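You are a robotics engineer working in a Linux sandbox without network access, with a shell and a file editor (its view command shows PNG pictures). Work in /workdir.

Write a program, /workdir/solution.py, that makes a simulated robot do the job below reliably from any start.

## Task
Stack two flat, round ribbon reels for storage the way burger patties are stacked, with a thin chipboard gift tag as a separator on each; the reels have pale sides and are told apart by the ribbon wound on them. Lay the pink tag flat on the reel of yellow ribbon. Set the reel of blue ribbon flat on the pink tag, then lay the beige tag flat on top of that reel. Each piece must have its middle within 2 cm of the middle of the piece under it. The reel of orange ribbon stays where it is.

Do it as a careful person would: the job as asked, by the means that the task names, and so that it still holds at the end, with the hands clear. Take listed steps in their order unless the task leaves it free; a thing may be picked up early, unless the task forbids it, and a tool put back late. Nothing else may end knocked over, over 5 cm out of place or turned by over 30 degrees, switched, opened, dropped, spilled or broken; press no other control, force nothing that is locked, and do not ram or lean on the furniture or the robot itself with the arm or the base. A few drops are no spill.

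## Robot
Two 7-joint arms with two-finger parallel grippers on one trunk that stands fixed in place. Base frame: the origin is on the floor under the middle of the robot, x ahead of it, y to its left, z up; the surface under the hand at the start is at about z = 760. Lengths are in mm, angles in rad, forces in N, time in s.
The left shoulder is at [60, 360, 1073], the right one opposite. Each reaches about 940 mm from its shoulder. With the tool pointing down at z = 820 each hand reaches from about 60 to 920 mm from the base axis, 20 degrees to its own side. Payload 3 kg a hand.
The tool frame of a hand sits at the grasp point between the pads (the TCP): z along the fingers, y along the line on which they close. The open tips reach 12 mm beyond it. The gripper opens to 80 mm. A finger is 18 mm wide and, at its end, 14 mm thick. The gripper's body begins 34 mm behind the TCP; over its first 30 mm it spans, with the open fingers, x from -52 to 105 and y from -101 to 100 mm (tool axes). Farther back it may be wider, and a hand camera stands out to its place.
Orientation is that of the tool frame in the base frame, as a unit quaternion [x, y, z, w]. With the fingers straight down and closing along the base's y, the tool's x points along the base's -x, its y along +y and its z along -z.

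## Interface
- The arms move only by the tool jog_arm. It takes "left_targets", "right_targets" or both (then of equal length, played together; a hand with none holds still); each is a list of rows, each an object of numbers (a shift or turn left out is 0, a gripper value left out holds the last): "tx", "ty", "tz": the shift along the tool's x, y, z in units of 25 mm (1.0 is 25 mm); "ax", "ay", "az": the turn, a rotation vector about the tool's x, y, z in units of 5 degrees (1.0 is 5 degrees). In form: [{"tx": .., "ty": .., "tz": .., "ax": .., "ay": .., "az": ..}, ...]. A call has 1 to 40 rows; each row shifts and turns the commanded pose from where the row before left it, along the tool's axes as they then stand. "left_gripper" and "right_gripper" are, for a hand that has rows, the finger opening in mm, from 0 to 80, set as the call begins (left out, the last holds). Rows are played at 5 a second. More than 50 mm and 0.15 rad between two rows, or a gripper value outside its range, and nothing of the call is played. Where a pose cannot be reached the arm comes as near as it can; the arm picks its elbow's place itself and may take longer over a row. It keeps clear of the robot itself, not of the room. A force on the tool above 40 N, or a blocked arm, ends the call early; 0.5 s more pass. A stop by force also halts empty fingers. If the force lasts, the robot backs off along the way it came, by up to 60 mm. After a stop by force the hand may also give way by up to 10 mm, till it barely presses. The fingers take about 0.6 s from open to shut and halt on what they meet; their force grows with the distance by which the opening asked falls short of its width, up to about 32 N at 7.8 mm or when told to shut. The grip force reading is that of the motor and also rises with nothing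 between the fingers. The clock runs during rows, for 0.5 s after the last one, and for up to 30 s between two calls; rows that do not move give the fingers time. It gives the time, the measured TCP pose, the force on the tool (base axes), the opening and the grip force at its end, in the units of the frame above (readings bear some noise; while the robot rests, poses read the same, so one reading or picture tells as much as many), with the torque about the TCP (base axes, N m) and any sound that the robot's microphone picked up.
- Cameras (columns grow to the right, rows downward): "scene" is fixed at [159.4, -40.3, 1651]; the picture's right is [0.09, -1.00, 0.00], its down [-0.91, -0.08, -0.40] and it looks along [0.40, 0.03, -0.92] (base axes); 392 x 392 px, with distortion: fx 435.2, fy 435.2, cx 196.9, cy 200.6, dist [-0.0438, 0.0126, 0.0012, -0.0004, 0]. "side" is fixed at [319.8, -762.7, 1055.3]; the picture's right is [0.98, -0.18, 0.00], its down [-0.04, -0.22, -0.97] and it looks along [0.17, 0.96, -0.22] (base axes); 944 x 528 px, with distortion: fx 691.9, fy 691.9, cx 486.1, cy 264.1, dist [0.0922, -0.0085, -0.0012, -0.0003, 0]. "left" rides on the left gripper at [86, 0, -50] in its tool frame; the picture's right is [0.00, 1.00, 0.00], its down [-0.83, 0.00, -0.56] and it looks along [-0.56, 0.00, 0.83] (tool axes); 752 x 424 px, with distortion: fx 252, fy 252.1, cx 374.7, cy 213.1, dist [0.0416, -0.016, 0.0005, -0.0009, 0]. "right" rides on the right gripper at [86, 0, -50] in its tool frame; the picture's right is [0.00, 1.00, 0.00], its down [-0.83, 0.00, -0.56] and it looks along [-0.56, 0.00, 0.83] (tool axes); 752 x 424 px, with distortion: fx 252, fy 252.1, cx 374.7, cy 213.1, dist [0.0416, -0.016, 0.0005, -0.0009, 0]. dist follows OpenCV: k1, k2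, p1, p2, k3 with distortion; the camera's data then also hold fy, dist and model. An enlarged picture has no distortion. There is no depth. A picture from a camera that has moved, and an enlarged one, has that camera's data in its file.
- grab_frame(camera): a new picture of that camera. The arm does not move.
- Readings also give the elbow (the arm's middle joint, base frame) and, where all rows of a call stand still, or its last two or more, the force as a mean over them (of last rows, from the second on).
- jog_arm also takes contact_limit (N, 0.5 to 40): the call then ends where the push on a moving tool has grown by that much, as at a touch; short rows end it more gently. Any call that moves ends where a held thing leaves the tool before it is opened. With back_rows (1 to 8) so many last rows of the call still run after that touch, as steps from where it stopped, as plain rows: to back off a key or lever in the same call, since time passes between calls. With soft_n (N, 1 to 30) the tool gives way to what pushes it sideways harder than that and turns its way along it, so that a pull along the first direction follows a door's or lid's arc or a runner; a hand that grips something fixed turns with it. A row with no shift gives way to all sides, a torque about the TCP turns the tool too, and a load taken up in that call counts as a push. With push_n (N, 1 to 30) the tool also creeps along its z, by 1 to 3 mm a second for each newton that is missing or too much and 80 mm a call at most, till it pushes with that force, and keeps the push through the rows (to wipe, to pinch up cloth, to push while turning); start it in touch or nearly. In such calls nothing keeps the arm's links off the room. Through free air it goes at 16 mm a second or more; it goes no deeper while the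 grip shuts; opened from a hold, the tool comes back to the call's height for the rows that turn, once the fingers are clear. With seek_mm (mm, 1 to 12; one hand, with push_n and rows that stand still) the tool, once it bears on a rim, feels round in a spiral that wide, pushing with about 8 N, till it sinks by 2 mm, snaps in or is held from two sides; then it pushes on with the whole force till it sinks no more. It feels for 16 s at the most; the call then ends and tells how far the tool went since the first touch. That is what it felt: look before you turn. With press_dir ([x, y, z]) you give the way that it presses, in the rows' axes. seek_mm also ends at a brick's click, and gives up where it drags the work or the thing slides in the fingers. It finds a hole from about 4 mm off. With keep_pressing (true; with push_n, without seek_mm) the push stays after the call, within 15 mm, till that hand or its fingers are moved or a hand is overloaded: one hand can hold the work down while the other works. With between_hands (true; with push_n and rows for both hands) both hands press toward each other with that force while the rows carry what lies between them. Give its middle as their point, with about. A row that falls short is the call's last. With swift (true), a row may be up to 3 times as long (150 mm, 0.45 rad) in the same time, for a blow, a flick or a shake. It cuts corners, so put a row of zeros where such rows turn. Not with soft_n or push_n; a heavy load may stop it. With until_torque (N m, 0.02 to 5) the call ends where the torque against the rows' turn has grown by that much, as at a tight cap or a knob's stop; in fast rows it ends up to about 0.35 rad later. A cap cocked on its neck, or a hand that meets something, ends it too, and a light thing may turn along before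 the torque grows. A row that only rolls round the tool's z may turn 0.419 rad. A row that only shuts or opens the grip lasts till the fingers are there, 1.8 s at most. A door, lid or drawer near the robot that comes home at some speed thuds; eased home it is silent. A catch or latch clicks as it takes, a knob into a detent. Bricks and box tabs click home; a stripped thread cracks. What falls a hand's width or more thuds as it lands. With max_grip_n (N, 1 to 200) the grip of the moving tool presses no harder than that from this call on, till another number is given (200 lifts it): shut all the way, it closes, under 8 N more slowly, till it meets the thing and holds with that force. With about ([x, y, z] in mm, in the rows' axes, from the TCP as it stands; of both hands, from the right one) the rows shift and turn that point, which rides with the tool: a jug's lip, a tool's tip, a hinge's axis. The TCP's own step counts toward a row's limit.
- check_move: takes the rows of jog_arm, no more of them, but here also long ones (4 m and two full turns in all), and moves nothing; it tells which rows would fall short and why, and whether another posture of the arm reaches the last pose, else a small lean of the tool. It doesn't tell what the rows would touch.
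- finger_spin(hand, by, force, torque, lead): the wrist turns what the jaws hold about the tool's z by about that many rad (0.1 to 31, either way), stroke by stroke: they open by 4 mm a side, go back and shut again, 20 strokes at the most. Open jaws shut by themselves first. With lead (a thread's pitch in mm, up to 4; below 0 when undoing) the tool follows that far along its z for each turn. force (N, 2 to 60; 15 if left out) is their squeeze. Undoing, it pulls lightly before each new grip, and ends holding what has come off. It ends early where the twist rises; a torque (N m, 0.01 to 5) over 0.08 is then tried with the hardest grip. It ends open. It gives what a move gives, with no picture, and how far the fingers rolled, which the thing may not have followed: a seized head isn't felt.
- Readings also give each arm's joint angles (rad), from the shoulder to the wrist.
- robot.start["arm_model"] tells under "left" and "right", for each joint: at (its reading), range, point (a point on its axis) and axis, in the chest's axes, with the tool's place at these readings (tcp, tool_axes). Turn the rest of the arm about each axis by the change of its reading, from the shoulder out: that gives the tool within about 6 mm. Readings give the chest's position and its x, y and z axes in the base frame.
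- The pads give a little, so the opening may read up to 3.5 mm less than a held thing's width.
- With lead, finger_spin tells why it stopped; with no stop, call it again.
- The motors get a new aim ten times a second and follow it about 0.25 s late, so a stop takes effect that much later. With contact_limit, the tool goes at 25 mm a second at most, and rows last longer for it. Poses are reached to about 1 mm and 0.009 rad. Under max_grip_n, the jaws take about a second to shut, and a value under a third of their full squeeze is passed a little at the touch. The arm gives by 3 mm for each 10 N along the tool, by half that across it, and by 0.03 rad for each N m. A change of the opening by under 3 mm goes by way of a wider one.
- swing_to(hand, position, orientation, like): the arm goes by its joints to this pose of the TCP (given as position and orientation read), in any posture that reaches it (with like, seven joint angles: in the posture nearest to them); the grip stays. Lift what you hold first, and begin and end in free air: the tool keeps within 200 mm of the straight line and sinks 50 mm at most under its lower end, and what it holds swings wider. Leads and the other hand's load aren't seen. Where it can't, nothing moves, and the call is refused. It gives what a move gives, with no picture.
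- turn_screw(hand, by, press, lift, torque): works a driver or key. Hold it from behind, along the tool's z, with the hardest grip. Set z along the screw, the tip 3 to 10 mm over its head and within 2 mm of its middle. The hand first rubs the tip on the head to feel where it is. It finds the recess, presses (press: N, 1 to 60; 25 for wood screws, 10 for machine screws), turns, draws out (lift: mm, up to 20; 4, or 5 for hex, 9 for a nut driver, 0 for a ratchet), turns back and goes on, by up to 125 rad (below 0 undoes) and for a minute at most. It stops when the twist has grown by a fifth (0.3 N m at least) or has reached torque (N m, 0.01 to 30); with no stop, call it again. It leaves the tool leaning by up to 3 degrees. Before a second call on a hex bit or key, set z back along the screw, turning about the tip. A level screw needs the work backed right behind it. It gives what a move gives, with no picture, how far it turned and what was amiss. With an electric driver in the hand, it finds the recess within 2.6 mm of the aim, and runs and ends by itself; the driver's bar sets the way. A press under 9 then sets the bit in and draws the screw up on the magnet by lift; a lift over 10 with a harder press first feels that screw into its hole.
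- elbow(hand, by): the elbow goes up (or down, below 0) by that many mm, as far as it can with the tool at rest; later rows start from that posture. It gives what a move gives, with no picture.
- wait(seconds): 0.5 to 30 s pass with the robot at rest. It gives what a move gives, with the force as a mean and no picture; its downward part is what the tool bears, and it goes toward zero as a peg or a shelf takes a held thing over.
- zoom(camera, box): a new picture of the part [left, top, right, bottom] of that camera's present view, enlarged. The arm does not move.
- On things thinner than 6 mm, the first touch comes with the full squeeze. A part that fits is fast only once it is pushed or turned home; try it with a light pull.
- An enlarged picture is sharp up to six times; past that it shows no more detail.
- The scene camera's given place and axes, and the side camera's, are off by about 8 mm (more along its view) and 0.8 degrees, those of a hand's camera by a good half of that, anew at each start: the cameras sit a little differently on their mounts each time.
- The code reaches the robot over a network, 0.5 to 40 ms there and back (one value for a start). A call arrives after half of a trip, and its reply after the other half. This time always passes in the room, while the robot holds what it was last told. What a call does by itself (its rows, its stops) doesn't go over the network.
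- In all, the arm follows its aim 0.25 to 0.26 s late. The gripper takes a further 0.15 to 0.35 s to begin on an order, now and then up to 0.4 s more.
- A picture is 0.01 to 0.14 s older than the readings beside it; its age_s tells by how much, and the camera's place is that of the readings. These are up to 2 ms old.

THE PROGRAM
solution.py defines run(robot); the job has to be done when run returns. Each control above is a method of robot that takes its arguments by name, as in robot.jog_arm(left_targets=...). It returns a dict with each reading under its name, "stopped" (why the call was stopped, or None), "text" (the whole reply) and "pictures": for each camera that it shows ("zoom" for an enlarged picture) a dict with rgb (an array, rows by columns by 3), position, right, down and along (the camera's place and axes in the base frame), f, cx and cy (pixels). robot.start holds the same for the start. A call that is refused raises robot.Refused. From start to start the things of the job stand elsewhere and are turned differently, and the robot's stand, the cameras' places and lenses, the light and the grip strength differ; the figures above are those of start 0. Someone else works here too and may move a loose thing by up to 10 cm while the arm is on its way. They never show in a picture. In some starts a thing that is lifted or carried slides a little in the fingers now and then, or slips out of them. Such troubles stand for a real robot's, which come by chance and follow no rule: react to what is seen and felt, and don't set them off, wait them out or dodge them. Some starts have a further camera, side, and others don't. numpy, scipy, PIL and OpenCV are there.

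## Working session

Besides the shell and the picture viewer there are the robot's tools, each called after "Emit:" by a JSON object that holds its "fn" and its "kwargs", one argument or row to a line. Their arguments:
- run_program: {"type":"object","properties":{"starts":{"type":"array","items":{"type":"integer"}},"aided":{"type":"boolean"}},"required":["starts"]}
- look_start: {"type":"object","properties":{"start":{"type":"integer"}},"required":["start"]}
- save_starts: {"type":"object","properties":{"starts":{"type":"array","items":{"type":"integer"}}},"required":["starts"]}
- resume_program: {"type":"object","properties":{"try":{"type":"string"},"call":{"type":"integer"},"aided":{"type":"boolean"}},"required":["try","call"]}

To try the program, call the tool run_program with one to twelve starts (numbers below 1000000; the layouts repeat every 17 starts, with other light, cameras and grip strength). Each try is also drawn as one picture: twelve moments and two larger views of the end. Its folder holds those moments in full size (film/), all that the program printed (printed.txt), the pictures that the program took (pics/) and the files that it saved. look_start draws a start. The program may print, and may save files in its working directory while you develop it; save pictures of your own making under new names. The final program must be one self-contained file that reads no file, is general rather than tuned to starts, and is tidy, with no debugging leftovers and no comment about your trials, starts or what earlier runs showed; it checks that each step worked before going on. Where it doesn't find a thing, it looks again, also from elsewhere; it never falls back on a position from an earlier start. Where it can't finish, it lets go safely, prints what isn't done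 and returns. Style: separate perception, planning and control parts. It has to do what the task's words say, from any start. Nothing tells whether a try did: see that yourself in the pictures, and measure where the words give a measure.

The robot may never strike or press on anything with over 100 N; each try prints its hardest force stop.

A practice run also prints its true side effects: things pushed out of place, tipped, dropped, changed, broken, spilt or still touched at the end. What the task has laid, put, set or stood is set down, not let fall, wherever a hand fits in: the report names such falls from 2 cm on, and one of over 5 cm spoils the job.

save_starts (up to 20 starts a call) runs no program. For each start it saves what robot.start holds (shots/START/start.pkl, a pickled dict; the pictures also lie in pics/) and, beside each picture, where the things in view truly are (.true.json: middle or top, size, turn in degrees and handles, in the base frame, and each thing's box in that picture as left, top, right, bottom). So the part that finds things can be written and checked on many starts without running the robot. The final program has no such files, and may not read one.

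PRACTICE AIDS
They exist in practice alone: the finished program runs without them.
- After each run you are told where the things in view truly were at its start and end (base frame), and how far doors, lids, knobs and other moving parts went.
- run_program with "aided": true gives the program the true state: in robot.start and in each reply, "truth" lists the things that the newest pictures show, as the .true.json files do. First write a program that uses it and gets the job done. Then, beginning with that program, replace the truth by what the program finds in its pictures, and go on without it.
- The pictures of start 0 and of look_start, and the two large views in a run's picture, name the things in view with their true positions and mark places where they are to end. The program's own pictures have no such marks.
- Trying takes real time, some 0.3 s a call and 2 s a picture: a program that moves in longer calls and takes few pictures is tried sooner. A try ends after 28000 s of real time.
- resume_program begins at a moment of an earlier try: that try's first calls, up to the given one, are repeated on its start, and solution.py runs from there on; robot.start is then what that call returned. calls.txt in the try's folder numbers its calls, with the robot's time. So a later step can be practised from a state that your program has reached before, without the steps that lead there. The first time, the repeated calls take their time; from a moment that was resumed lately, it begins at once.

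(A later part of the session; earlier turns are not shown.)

Emit:
{"fn": "run_program", "kwargs": {
  "starts": [2,4,6,8,13,14],
  "aided": true
}}

```text
start 2: the program ran to its end; ended at 265 s after 131 calls; force stops 0; side effects: none; picture: runs/006_start2/film.png
truly, at the start (base frame, mm): chipboard gift tag middle [561.0, 323.0, 761.0], turned -90.0 degrees; ribbon reel middle [518.0, -122.0, 769.0], turned -21.0 degrees; ribbon reel middle [690.0, -188.0, 769.0], turned -108.0 degrees; chipboard gift tag middle [637.0, 227.0, 761.0], turned -90.0 degrees; ribbon reel middle [665.0, -370.0, 769.0], turned -90.0 degrees; water brush middle [862.0, -128.0, 769.0], turned -89.0 degrees; pencil tin lid middle [875.0, 415.0, 763.0], turned -86.0 degrees; lemon pencil middle [888.0, 164.0, 769.0], turned -119.0 degrees; yellow pencil middle [895.0, 159.0, 769.0], turned -119.0 degrees
truly, at the end (base frame, mm): chipboard gift tag middle [517.0, -121.0, 780.0], turned -40.0 degrees; ribbon reel middle [518.0, -122.0, 769.0], turned -21.0 degrees; ribbon reel middle [517.0, -121.0, 791.0], turned -97.0 degrees; chipboard gift tag middle [518.0, -121.0, 803.0], turned -7.0 degrees; ribbon reel middle [665.0, -370.0, 769.0], turned -90.0 degrees; sponge middle [810.0, -620.0, 776.0]
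0 q1.00>) -> (yellow,pink)
      (<yellow [ 519.3 -123.6  780. ] y0 t0.0 q0.84>,<pink [ 517.2 -123.1  782.1] y320 t0.1 q0.91>)
   survey () -> True
      {<orange [ 664.4 -373.8  781.5] y-0 t0.1 q0.98>,<yellow [ 519.3 -123.6  780. ] y0 t0.0 q0.84>,<blue [ 518.3 -122.6  801.6] y-0 t0.0 q1.00>,<beige [606.9  74.5 761.6] y313 t0.1 q0.96>,<pink [ 517.2 -123.1  782.1] y320 t0.1 q0.91>}
>> carry_onto (left,beige,blue)
      t230.7 r n11 [ 430.8 -539.9  991.5] y0 w80.0 f0.1   
      t233.4 l n11 [606.2  74.  821.6] y-47 w65.9 f0.1   
   inspect (left,beige,-0.82) -> <beige [606.1  78.  762.1] y313 t0.8 q0.95>
      t235.9 l n3 [606.6  77.7 786.4] y-47 w65.9 f0.0   
   still_there True <beige [606.2  78.3 762.5] y313 t0.7 q1.00>
      t239.8 l n19 [606.4  78.9 759.7] y-47 w65.9 f0.0 c touch 
      t241.3 l n1 [606.7  78.2 759.6] y-47 w55.2 f15.0 m  TRUE [(606, 78, 761, -47, 0)]
      t242.0 l n1 [606.7  78.3 759.6] y-47 w55.2 f14.9   TRUE [(607, 78, 761, -47, 0)]
      t244.2 l n8 [606.5  78.2 809.2] y-47 w55.2 f14.6   TRUE [(607, 78, 810, -47, 0)]
      t246.7 l n10 [575.3 -44.5 809.5] y-7 w55.2 f14.8   TRUE [(665, -370, 769, -90, 0), (576, -44, 810, -7, 0)]
   held {<beige [574.7 -45.  812.4] y353 t0.2 q0.94>}
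   target 782.2 {<blue [ 516.  -121.5  803.3] y-0 t0.1 q0.91>}
>> set_down (left,[ 516.6 -121. ],802.20,0.00)
      t249.8 l n6 [ 517.  -121.7  810.8] y-7 w55.2 f15.2   TRUE [(517, -122, 811, -7, 0)]
      t251.6 l n8 [ 516.8 -121.2  801.8] y-7 w55.2 f14.8 c touch TRUE [(517, -121, 803, -7, 0), (517, -121, 780, -40, 0), (517, -121, 791, -97, 0)]
      t252.3 l n1 [ 516.8 -121.2  802.7] y-7 w55.2 f14.7   TRUE [(517, -121, 781, -40, 0), (517, -121, 792, -97, 0), (517, -121, 804, -7, 0)]
      t253.7 l n1 [ 517.3 -121.3  802.8] y-7 w66.1 f0.0 m  TRUE [(517, -121, 780, -40, 0), (518, -121, 803, -7, 0), (517, -121, 791, -97, 0)]
      t255.4 l n6 [ 517.5 -121.2  827. ] y-7 w66.1 f0.1   
>> check_layer (left,beige,blue)
      t256.6 l n3 [ 515.8 -121.7  866.1] y-7 w66.1 f0.1   
   inspect (left,beige,-0.12) -> <beige [ 517.1 -121.9  804.1] y353 t1.5 q0.88>
      t259.1 l n4 [ 438.1 -112.6  865.6] y-7 w66.1 f0.1   
   note_beneath (<beige [ 517.1 -121.9  804.1] y353 t1.5 q0.88>) -> (yellow,blue,pink)
      (<yellow [ 516.1 -122.9  780. ] y0 t0.0 q0.59>,<blue [ 515.1 -121.9  802.2] y0 t0.0 q0.76>,<pink [ 514.  -122.5  782.1] y320 t0.1 q0.91>)
      t264.5 l n24 [429.3 540.9 991.9] y-0 w80.1 f0.0   
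Done: yellow reel, pink tag, blue reel and beige tag are stacked.

start 4: the program ran to its end; ended at 170 s after 87 calls; force stops 0; side effects: none; picture: runs/006_start4/film.png
truly, at the start (base frame, mm): chipboard gift tag middle [581.0, 38.0, 761.0], turned -90.0 degrees; ribbon reel middle [699.0, 101.0, 769.0], turned 70.0 degrees; ribbon reel middle [619.0, -170.0, 769.0], turned 4.0 degrees; chipboard gift tag middle [619.0, 184.0, 761.0], turned -90.0 degrees; ribbon reel middle [715.0, -320.0, 769.0], turned -90.0 degrees; lemon pencil middle [938.0, 214.0, 769.0], turned -119.0 degrees; yellow pencil middle [945.0, 209.0, 769.0], turned -119.0 degrees; orange pencil middle [952.0, 205.0, 769.0], turned -119.0 degrees; scarlet pencil middle [959.0, 201.0, 769.0], turned -119.0 degrees; cherry pencil middle [967.0, 197.0, 769.0], turned -119.0 degrees; magenta pencil middle [974.0, 193.0, 769.0], turned -119.0 degrees
truly, at the end (base frame, mm): chipboard gift tag middle [701.0, 101.0, 780.0], turned -90.0 degrees; ribbon reel middle [699.0, 101.0, 769.0], turned 70.0 degrees; ribbon reel middle [701.0, 100.0, 791.0], turned 4.0 degrees; chipboard gift tag middle [702.0, 99.0, 803.0], turned -170.0 degrees; ribbon reel middle [715.0, -320.0, 769.0], turned -90.0 degrees
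te_beneath (<blue [691.1  96.5 803.7] y0 t0.1 q0.95>) -> (yellow,pink)
      (<yellow [694.1  99.5 779.8] y0 t0.0 q0.86>,<pink [695.6  99.2 783.6] y270 t0.2 q0.87>)
   survey () -> True
      {<orange [ 706.7 -323.8  783.2] y0 t0.1 q0.94>,<yellow [694.1  99.5 779.8] y0 t0.0 q0.86>,<blue [691.1  96.5 803.7] y0 t0.1 q0.95>,<pink [695.6  99.2 783.6] y270 t0.2 q0.87>,<beige [618.5 181.5 758.4] y269 t0.1 q1.00>}
>> carry_onto (left,beige,blue)
      t131.1 r n11 [ 429.9 -540.1  988.6] y0 w79.9 f0.1   
      t135.7 l n20 [618.2 180.1 821.4] y-91 w66.1 f0.1   
   inspect (left,beige,-1.58) -> <beige [618.7 183.2 763. ] y270 t0.5 q1.00>
      t137.8 l n3 [618.2 182.9 784.8] y-90 w66.1 f0.0   
   still_there True <beige [618.5 182.9 763.1] y270 t0.7 q0.97>
      t141.7 l n18 [618.5 184.4 759.8] y-90 w66.1 f0.2 c touch 
      t143.2 l n1 [618.5 183.7 759.9] y-90 w54.9 f13.5 m  TRUE [(618, 184, 761, -91, 0)]
      t143.9 l n1 [618.5 183.7 760. ] y-90 w54.9 f13.4   TRUE [(619, 184, 761, -91, 0)]
      t146.1 l n8 [618.8 183.9 808.9] y-90 w54.9 f13.4   TRUE [(619, 184, 810, -91, 0)]
      t150.2 l n18 [630.  171.6 808.9] y-170 w54.9 f13.2   TRUE [(630, 172, 809, -171, 0)]
   held {<beige [629.3 170.8 811.9] y189 t0.7 q0.94>}
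   target 782.0 {<blue [700.7  99.  804. ] y0 t0.1 q0.89>}
>> set_down (left,[701.4  99.7],802.00,0.00)
      t153.1 l n6 [701.7 100.3 809.9] y-170 w54.9 f13.8   TRUE [(702, 100, 811, -170, 0)]
      t154.7 l n7 [702.4 100.1 801.9] y-170 w54.9 f12.9 c touch TRUE [(701, 101, 780, -90, 0), (701, 100, 791, 4, 0), (702, 100, 803, -170, 0)]
      t155.5 l n1 [701.6  99.4 802.7] y-170 w54.9 f13.5   TRUE [(701, 101, 781, -90, 0), (701, 100, 792, 4, 0), (702, 99, 804, -170, 0)]
      t156.9 l n1 [701.6  99.4 802.8] y-170 w66.1 f0.1 m  TRUE [(701, 101, 780, -90, 0), (701, 100, 791, 4, 0), (702, 99, 803, -170, 0)]
      t158.6 l n6 [701.9  99.7 826.7] y-170 w66.1 f0.1   
>> check_layer (left,beige,blue)
      t159.8 l n3 [699.3  98.9 865.9] y-170 w66.1 f0.0   
   inspect (left,beige,-2.97) -> <beige [702.5  98.8 804.9] y189 t0.4 q0.96>
      t161.7 l n4 [781.1 113.1 865.1] y-170 w66.1 f0.2   
   note_beneath (<beige [702.5  98.8 804.9] y189 t0.4 q0.96>) -> (yellow,blue,pink)
      (<yellow [699.5  99.8 779.8] y0 t0.0 q0.89>,<blue [702.5  99.8 802. ] y0 t0.0 q0.70>,<pink [700.9  99.5 783.6] y270 t0.2 q0.87>)
      t169.6 l n36 [430.4 537.8 989.8] y0 w80.1 f0.0   TRUE [(715, -320, 769, -90, 0)]
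Done: yellow reel, pink tag, blue reel and beige tag are stacked.

start 6: the program ran to its end; ended at 1121 s after 457 calls; force stops 0; side effects: none; picture: runs/006_start6/film.png
truly, at the start (base frame, mm): chipboard gift tag middle [704.0, -41.0, 761.0], turned -90.0 degrees; ribbon reel middle [609.0, -49.0, 769.0], turned -71.0 degrees; ribbon reel middle [598.0, -226.0, 769.0], turned -68.0 degrees; chipboard gift tag middle [705.0, 314.0, 761.0], turned -90.0 degrees; ribbon reel middle [665.0, -420.0, 769.0], turned -90.0 degrees; lemon pencil middle [888.0, 114.0, 769.0], turned -119.0 degrees; yellow pencil middle [895.0, 109.0, 769.0], turned -119.0 degrees; orange pencil middle [902.0, 105.0, 769.0], turned -119.0 degrees; pencil tin lid middle [875.0, 365.0, 763.0], turned -86.0 degrees; scarlet pencil middle [909.0, 101.0, 769.0], turned -119.0 degrees; cherry pencil middle [917.0, 97.0, 769.0], turned -119.0 degrees; magenta pencil middle [924.0, 93.0, 769.0], turned -119.0 degrees; crimson pencil middle [931.0, 90.0, 769.0], turned -119.0 degrees; violet pencil middle [938.0, 84.0, 769.0], turned -119.0 degrees; indigo pencil middle [945.0, 81.0, 769.0], turned -119.0 degrees; brush cap middle [800.0, -407.0, 768.0], turned 10.0 degrees
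truly, at the end (base frame, mm): chipboard gift tag middle [704.0, -41.0, 761.0], turned -90.0 degrees; ribbon reel middle [609.0, -49.0, 769.0], turned -71.0 degrees; ribbon reel middle [598.0, -226.0, 769.0], turned -68.0 degrees; chipboard gift tag middle [705.0, 314.0, 761.0], turned -90.0 degrees; ribbon reel middle [665.0, -420.0, 769.0], turned -90.0 degrees
 0)]
      t1052.3 l n11 [469.3 250.4 988.7] y0 w79.9 f0.1   
   survey () -> True
      {<yellow [608.4 -48.5 801.5] y-0 t0.1 q1.00>,<blue [ 598.2 -224.8  798.8] y-0 t0.1 q0.96>,<orange [ 664.9 -420.   797.7] y0 t0.1 q1.00>,<pink [708.6 -37.  779.3] y270 t0.1 q1.00>,<beige [710.1 312.1 759.4] y270 t0.0 q1.00>}
>> carry_onto (right,pink,yellow)
      t1060.7 l n11 [431.1 540.1 991.5] y0 w79.9 f0.1   
      t1065.2 r n20 [708.2 -36.5 840.5] y90 w65.6 f0.1   
   inspect (right,pink,1.57) -> <pink [703.6 -39.9 782.1] y270 t0.5 q1.00>
      t1067.3 r n3 [703.9 -39.5 806. ] y90 w65.6 f0.1   
   still_there True <pink [703.8 -40.1 782.2] y270 t0.4 q1.00>
      t1070.6 r n13 [703.1 -39.3 780.3] y90 w65.6 f0.0 c  
      t1075.5 r n1 [702.8 -39.2 780.3] y90 w0.0 f0.0 m  
      t1076.3 r n1 [702.9 -39.3 780.3] y90 w0.0 f0.0   
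      t1077.6 r n1 [702.8 -39.2 780.3] y90 w66.2 f0.0 m  
      t1079.3 r n6 [703.1 -39.6 804.4] y90 w66.2 f0.1   
Setback: the fingers closed to 0 mm, not on the pink tag.
      t1080.5 r n3 [703.1 -39.2 834.9] y90 w66.2 f0.1   
      t1085.0 r n20 [ 470.8 -250.4  990.9] y0 w80.0 f0.0   TRUE [(665, -420, 769, -90, 0)]
      t1087.9 l n11 [469.6 249.6 990.4] y-0 w79.9 f0.0   
   survey () -> True
      {<yellow [608.5 -48.4 801.9] y-0 t0.1 q1.00>,<blue [ 598.3 -224.6  799. ] y-0 t0.0 q0.98>,<orange [ 664.8 -419.8  798.2] y0 t0.1 q0.98>,<pink [708.3 -37.4 780.2] y270 t0.1 q1.00>,<beige [710.6 312.5 759. ] y270 t0.0 q1.00>}
>> carry_onto (right,pink,yellow)
      t1096.4 l n11 [429.9 540.3 988.7] y0 w79.9 f0.0   
      t1101.0 r n20 [708.9 -37.6 841. ] y90 w66.0 f0.1   
   inspect (right,pink,1.57) -> <pink [704.  -40.  782.2] y270 t0.2 q1.00>
      t1103.1 r n3 [703.4 -40.9 806.6] y90 w66.0 f0.1   
   still_there True <pink [703.7 -39.9 782.3] y270 t0.2 q1.00>
      t1106.5 r n14 [703.7 -40.8 780. ] y90 w66.0 f0.1 c  
      t1111.3 r n1 [703.7 -40.8 780.1] y90 w0.0 f0.1 m  
      t1112.0 r n1 [703.7 -40.8 780.1] y90 w0.0 f0.0   
      t1113.5 r n1 [703.7 -40.8 780.1] y90 w65.7 f0.0 m  
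      t1115.3 r n6 [703.4 -41.1 803.4] y90 w65.7 f0.0   
Setback: the fingers closed to 0 mm, not on the pink tag.
      t1116.4 r n3 [703.2 -40.8 829.9] y90 w65.7 f0.1   
      t1121.2 r n21 [ 429.  -538.1  992.5] y0 w80.0 f0.0   TRUE [(665, -420, 769, -90, 0)]
Not done: the pink tag is not seen lying centred on the yellow reel.
Not done: the blue reel is not seen lying centred on the pink tag.
Not done: the beige tag is not seen lying centred on the blue reel.

start 8: the program ran to its end; ended at 892 s after 490 calls; force stops 0; side effects: none; picture: runs/006_start8/film.png
truly, at the start (base frame, mm): chipboard gift tag middle [527.0, 316.0, 761.0], turned -90.0 degrees; ribbon reel middle [537.0, -34.0, 769.0], turned 117.0 degrees; ribbon reel middle [591.0, -202.0, 769.0], turned 5.0 degrees; chipboard gift tag middle [459.0, 393.0, 761.0], turned -90.0 degrees; water brush middle [812.0, -127.0, 769.0], turned -89.0 degrees; ribbon reel middle [615.0, -370.0, 769.0], turned -90.0 degrees; pencil tin lid middle [825.0, 415.0, 763.0], turned -86.0 degrees; lemon pencil middle [838.0, 164.0, 769.0], turned -119.0 degrees; yellow pencil middle [845.0, 160.0, 769.0], turned -119.0 degrees; brush cap middle [750.0, -357.0, 768.0], turned 10.0 degrees; orange pencil middle [852.0, 155.0, 769.0], turned -119.0 degrees; scarlet pencil middle [859.0, 151.0, 769.0], turned -119.0 degrees; cherry pencil middle [867.0, 147.0, 769.0], turned -119.0 degrees; magenta pencil middle [874.0, 143.0, 769.0], turned -119.0 degrees; crimson pencil middle [881.0, 140.0, 769.0], turned -119.0 degrees; violet pencil middle [888.0, 135.0, 769.0], turned -119.0 degrees
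truly, at the end (base frame, mm): chipboard gift tag middle [535.0, -33.0, 781.0], turned 170.0 degrees; ribbon reel middle [536.0, -34.0, 769.0], turned 117.0 degrees; ribbon reel middle [599.0, -224.0, 769.0], turned 2.0 degrees; chipboard gift tag middle [459.0, 393.0, 761.0], turned -90.0 degrees; ribbon reel middle [615.0, -370.0, 769.0], turned -90.0 degrees; sponge middle [760.0, -620.0, 776.0]; mixing saucer middle [775.0, -490.0, 768.0], turned -90.0 degrees; brush cap middle [750.0, -357.0, 768.0], turned 10.0 degrees
lue,pink)
      t846.5 l n11 [432.4 538.8 993.4] y-0 w79.9 f0.3   
      t848.8 r n8 [ 597.3 -228.4  838.8] y25 w80.0 f0.0   
   inspect (right,blue,0.43) -> <blue [ 599.7 -224.7  779.7] y-0 t0.4 q1.00>
      t850.4 r n3 [ 602.4 -224.4  786.9] y25 w80.0 f0.0   
      t851.5 r n3 [ 599.5 -224.8  786.9] y25 w80.0 f0.0   
   still_there True <blue [ 599.7 -225.3  780.3] y0 t0.2 q1.00>
      t854.5 r n12 [ 597.2 -224.   764.3] y25 w80.0 f0.1 c  
      t856.0 r n1 [ 597.2 -223.9  764.4] y25 w69.7 f16.7 m  TRUE [(599, -223, 770, 2, 0)]
      t856.7 r n1 [ 597.2 -224.   764.4] y25 w69.7 f16.7   
      t857.8 r n1 [ 597.2 -224.   764.4] y25 w80.1 f0.0 m  TRUE [(599, -223, 769, 2, 0)]
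      t859.5 r n6 [ 598.5 -222.8  787.2] y25 w80.1 f0.0   
Setback: the fingers closed to 70 mm, not on the blue reel.
      t860.7 r n3 [ 598.8 -223.6  836.7] y25 w80.1 f0.0   
      t862.9 r n8 [ 470.1 -249.9  990. ] y0 w80.1 f0.1   
      t865.7 l n11 [468.2 252.6 986.1] y-0 w79.9 f0.0   
   note_beneath (<pink [535.6 -32.7 783.1] y169 t0.0 q0.85>) -> (yellow)
      (<yellow [537.6 -32.7 779.9] y0 t0.0 q0.83>)
   survey () -> True
      {<orange [ 614.2 -371.7  779. ] y-0 t0.0 q1.00>,<yellow [537.6 -32.7 779.9] y0 t0.0 q0.83>,<blue [ 599.  -224.2  780. ] y0 t0.0 q0.98>,<beige [458.1 391.4 761.6] y270 t0.1 q1.00>,<pink [535.6 -32.7 783.1] y169 t0.0 q0.85>}
>> carry_onto (right,blue,pink)
      t874.1 l n11 [430.  539.1 993.3] y-0 w79.9 f0.1   
      t876.4 r n8 [ 600.2 -226.9  840.9] y24 w80.1 f0.1   
   inspect (right,blue,0.43) -> <blue [ 599.3 -223.9  779.8] y-0 t0.4 q1.00>
      t878.0 r n3 [ 598.  -221.1  787.4] y24 w80.1 f0.1   
      t879.1 r n3 [ 599.7 -223.9  785.3] y24 w80.1 f0.1   
   still_there True <blue [ 599.3 -224.4  780.7] y0 t0.2 q0.94>
      t881.9 r n11 [ 599.8 -223.6  761.3] y24 w80.1 f0.1 c  
      t883.6 r n1 [ 599.8 -223.6  761.2] y24 w70.2 f17.8 m  TRUE [(599, -224, 770, 2, 0)]
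      t884.3 r n1 [ 599.8 -223.6  761.2] y24 w70.2 f16.9   
      t885.8 r n1 [ 599.8 -223.6  761.3] y24 w80.1 f0.1 m  TRUE [(599, -224, 769, 2, 0)]
      t887.5 r n6 [ 600.  -222.5  785.3] y24 w80.1 f0.0   
Setback: the fingers closed to 70 mm, not on the blue reel.
      t888.6 r n3 [ 600.2 -223.3  829.1] y24 w80.1 f0.1   
      t892.3 r n15 [ 429.5 -542.9  992.2] y0 w80.1 f0.0   
Not done: the pink tag is not seen lying centred on the yellow reel.
Not done: the blue reel is not seen lying centred on the pink tag.
Not done: the beige tag is not seen lying centred on the blue reel.

start 13: the program ran to its end; ended at 920 s after 188 calls; force stops 0; side effects: none; picture: runs/006_start13/film.png
truly, at the start (base frame, mm): chipboard gift tag middle [658.0, -2.0, 761.0], turned -90.0 degrees; ribbon reel middle [630.0, -190.0, 769.0], turned -76.0 degrees; ribbon reel middle [572.0, -322.0, 769.0], turned -77.0 degrees; chipboard gift tag middle [616.0, 166.0, 761.0], turned -90.0 degrees; ribbon reel middle [665.0, -420.0, 769.0], turned -90.0 degrees; lemon pencil middle [888.0, 114.0, 769.0], turned -119.0 degrees; brush cap middle [800.0, -407.0, 768.0], turned 10.0 degrees; yellow pencil middle [895.0, 109.0, 769.0], turned -119.0 degrees; orange pencil middle [902.0, 105.0, 769.0], turned -119.0 degrees; scarlet pencil middle [909.0, 101.0, 769.0], turned -119.0 degrees; cherry pencil middle [917.0, 97.0, 769.0], turned -119.0 degrees; magenta pencil middle [924.0, 93.0, 769.0], turned -119.0 degrees; crimson pencil middle [931.0, 90.0, 769.0], turned -119.0 degrees; violet pencil middle [938.0, 84.0, 769.0], turned -119.0 degrees; indigo pencil middle [945.0, 81.0, 769.0], turned -119.0 degrees; pencil tin lid middle [875.0, 365.0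, 763.0], turned -86.0 degrees
truly, at the end (base frame, mm): chipboard gift tag middle [630.0, -189.0, 781.0], turned -50.0 degrees; ribbon reel middle [630.0, -190.0, 769.0], turned -76.0 degrees; ribbon reel middle [630.0, -188.0, 792.0], turned -136.0 degrees; chipboard gift tag middle [610.0, 95.0, 761.0], turned -102.0 degrees; ribbon reel middle [665.0, -420.0, 769.0], turned -90.0 degrees
 98.2 752.5] y258 t0.0 q1.00>}
      t673.7 l n19 [468.8 248.3 991.2] y0 w80.1 f0.1   
      t678.1 r n19 [ 470.2 -250.6  988.9] y0 w79.6 f0.1   
   note_beneath (<blue [ 630.3 -187.4  802.1] y-0 t0.1 q1.00>) -> (yellow)
      (<yellow [ 630.3 -188.4  779.8] y0 t0.0 q0.78>)
   note_beneath (<blue [ 630.3 -187.4  802.1] y-0 t0.1 q1.00>) -> (yellow)
      (<yellow [ 630.3 -188.4  779.8] y0 t0.0 q0.78>)
   note_beneath (<blue [ 629.8 -187.5  802.7] y0 t0.1 q1.00>) -> (yellow)
      (<yellow [ 630.8 -189.5  779.8] y0 t0.0 q0.76>)
   note_beneath (<blue [ 629.8 -187.5  802.7] y0 t0.1 q1.00>) -> (yellow)
      (<yellow [ 630.8 -189.5  779.8] y0 t0.0 q0.76>)
   note_beneath (<blue [ 629.8 -187.5  802.7] y0 t0.1 q1.00>) -> (yellow)
      (<yellow [ 630.8 -189.5  779.8] y0 t0.0 q0.76>)
>> search_near (pink)
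      t703.3 l n11 [428.3 543.4 990.7] y0 w80.1 f0.0   
      t706.6 r n14 [ 630.  -186.2  847.3] y62 w65.5 f0.0   
   leaning None
   leaning None
      t737.7 r n25 [ 629.6 -187.1  845.3] y176 w65.5 f0.0   
   leaning None
   leaning None
      t767.9 r n48 [ 630.  -186.2  846. ] y-52 w65.5 f0.0   
   leaning None
   leaning None
      t791.6 r n12 [ 600.1 -120.   927.6] y0 w79.5 f0.1   
      t795.6 r n17 [ 427.7 -540.4  989.3] y-0 w79.5 f0.1   
      t799.6 l n17 [601.2 116.2 928.3] y-0 w80.1 f0.0   
      t818.0 l n11 [600.5 398.4 932.9] y-0 w80.1 f0.1   
      t820.5 r n9 [ 602.6 -400.1  930.5] y0 w79.5 f0.0   
      t838.8 r n9 [ 430.4 -539.1  986. ] y0 w79.5 f0.0   
      t841.9 l n13 [438.7  91.9 928.3] y-0 w80.1 f0.1   
      t845.9 l n17 [430.6 541.2 988.2] y-0 w80.1 f0.1   
      t849.8 r n17 [440.7 -90.3 931.6] y-0 w79.5 f0.1   
      t868.3 r n12 [ 439.2 -399.4  930.4] y-0 w79.5 f0.1   
      t870.3 l n7 [441.8 398.2 931.4] y-0 w80.1 f0.0   
      t891.1 l n19 [577.9 251.8 989.7] y-85 w80.1 f0.0   
      t895.5 r n19 [ 580.  -250.4  989.9] y86 w79.5 f0.0   
Not found: the pink tag.
   survey () -> False
      {<yellow [ 630.8 -189.5  779.8] y0 t0.0 q0.76>,<blue [ 629.8 -187.5  802.7] y0 t0.1 q1.00>,<orange [ 662.9 -419.1  779.3] y0 t0.0 q0.98>,<pink [ 630.1 -186.8  784.3] y309 t0.1 q0.83>,<beige [608.   97.7 752.1] y258 t0.0 q1.00>}
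      t916.2 l n19 [434.  543.  988.6] y-0 w80.1 f0.1   
      t920.5 r n19 [ 428.7 -540.3  989.2] y-0 w79.5 f0.1   
Not done: the pink tag is not seen lying centred on the yellow reel.
Not done: the blue reel is not seen lying centred on the pink tag.
Not done: the beige tag is not seen lying centred on the blue reel.

start 14: the program ran to its end; ended at 257 s after 141 calls; force stops 0; side effects: none; picture: runs/006_start14/film.png
truly, at the start (base frame, mm): chipboard gift tag middle [575.0, 133.0, 761.0], turned -90.0 degrees; ribbon reel middle [465.0, -156.0, 769.0], turned -162.0 degrees; ribbon reel middle [491.0, -271.0, 769.0], turned 87.0 degrees; chipboard gift tag middle [548.0, 439.0, 761.0], turned -90.0 degrees; ribbon reel middle [615.0, -370.0, 769.0], turned -90.0 degrees; pencil tin lid middle [825.0, 415.0, 763.0], turned -86.0 degrees; brush cap middle [750.0, -357.0, 768.0], turned 10.0 degrees; lemon pencil middle [838.0, 164.0, 769.0], turned -119.0 degrees; yellow pencil middle [845.0, 159.0, 769.0], turned -119.0 degrees; water brush middle [812.0, -128.0, 769.0], turned -89.0 degrees; orange pencil middle [852.0, 155.0, 769.0], turned -119.0 degrees; scarlet pencil middle [859.0, 151.0, 769.0], turned -119.0 degrees; cherry pencil middle [867.0, 147.0, 769.0], turned -119.0 degrees; magenta pencil middle [874.0, 143.0, 769.0], turned -119.0 degrees
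truly, at the end (base frame, mm): chipboard gift tag middle [465.0, -156.0, 780.0], turned -10.0 degrees; ribbon reel middle [465.0, -156.0, 769.0], turned -162.0 degrees; ribbon reel middle [465.0, -156.0, 791.0], turned 27.0 degrees; chipboard gift tag middle [466.0, -157.0, 803.0], turned 0.0 degrees; ribbon reel middle [615.0, -370.0, 769.0], turned -90.0 degrees; sponge middle [760.0, -620.0, 776.0]; mixing saucer middle [775.0, -490.0, 768.0], turned -90.0 degrees; brush cap middle [750.0, -357.0, 768.0], turned 10.0 degrees
RUE [(465, -156, 792, 27, 0)]
      t211.9 r n6 [ 464.9 -155.9  809.3] y-10 w80.1 f0.1   
>> check_layer (right,blue,pink)
      t213.0 r n3 [ 465.  -156.2  821.6] y-11 w80.1 f0.1   
      t214.1 r n3 [ 463.9 -155.5  864.4] y-11 w80.1 f0.1   
   inspect (right,blue,-0.18) -> <blue [ 464.5 -156.3  801.7] y-0 t1.4 q0.92>
      t216.1 r n4 [ 386.5 -141.9  863.9] y-10 w80.1 f0.0   
   note_beneath (<blue [ 464.5 -156.3  801.7] y-0 t1.4 q0.92>) -> (yellow,pink)
      (<yellow [ 463.5 -156.3  779.9] y0 t0.0 q0.55>,<pink [ 464.3 -152.5  782.1] y350 t0.1 q0.87>)
>> carry_onto (left,beige,blue)
      t219.7 r n15 [ 429.6 -539.9  988.8] y-0 w80.1 f0.1   
      t224.3 l n20 [547.6 440.1 821.9] y-90 w66.1 f0.0   
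   inspect (left,beige,-1.57) -> <beige [547.5 439.8 762.3] y270 t0.3 q1.00>
      t226.2 l n3 [547.4 439.8 786.3] y-90 w66.1 f0.1   
   still_there True <beige [547.5 439.5 762.5] y270 t0.2 q1.00>
      t230.0 l n19 [547.1 439.7 759.8] y-90 w66.1 f0.0 c touch 
      t231.9 l n1 [547.1 439.6 759.9] y-90 w55.5 f11.7 m  TRUE [(547, 439, 761, -90, 0)]
      t232.7 l n1 [547.1 439.6 760. ] y-90 w55.5 f12.5   
      t234.8 l n8 [547.  439.5 809. ] y-90 w55.5 f11.8   TRUE [(547, 439, 809, -90, 0)]
      t239.4 l n20 [514.1 -72.  809.8] y-0 w55.5 f12.4   TRUE [(515, -72, 810, 0, 0)]
   held {<beige [514.4 -71.2 812.1] y-0 t0.6 q0.87>}
   target 782.1 {<blue [ 464.4 -155.6  802.8] y0 t0.1 q0.91>}
>> set_down (left,[ 464.1 -156.3],802.10,0.00)
      t242.5 l n6 [ 464.8 -157.1  810. ] y0 w55.5 f12.1   TRUE [(466, -157, 811, 0, 0)]
      t244.3 l n7 [ 464.9 -156.9  802.3] y0 w55.5 f12.0 c touch TRUE [(466, -157, 803, 0, 0)]
      t245.0 l n1 [ 464.9 -157.   803.3] y0 w55.5 f12.1   TRUE [(466, -157, 804, 0, 0)]
      t246.1 l n1 [ 464.9 -157.   803.3] y0 w66.1 f0.1 m  TRUE [(465, -156, 791, 27, 0), (465, -156, 780, -10, 0), (466, -157, 803, 0, 0)]
      t247.8 l n6 [ 464.3 -157.3  826.9] y0 w66.1 f0.0   
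>> check_layer (left,beige,blue)
      t249.0 l n3 [ 464.8 -155.3  866.1] y0 w66.1 f0.1   
   inspect (left,beige,0.01) -> <beige [ 464.9 -156.5  804.2] y0 t0.9 q0.95>
      t251.7 l n4 [ 385.4 -156.1  866.7] y0 w66.1 f0.2   
   note_beneath (<beige [ 464.9 -156.5  804.2] y0 t0.9 q0.95>) -> (yellow,blue,pink)
      (<yellow [ 462.9 -156.5  779.9] y0 t0.0 q0.53>,<blue [ 462.9 -156.5  802.1] y0 t0.0 q0.65>,<pink [ 463.7 -152.7  782.1] y350 t0.1 q0.87>)
      t257.3 l n25 [431.4 539.1 991.4] y0 w79.9 f0.1   
Done: yellow reel, pink tag, blue reel and beige tag are stacked.
```

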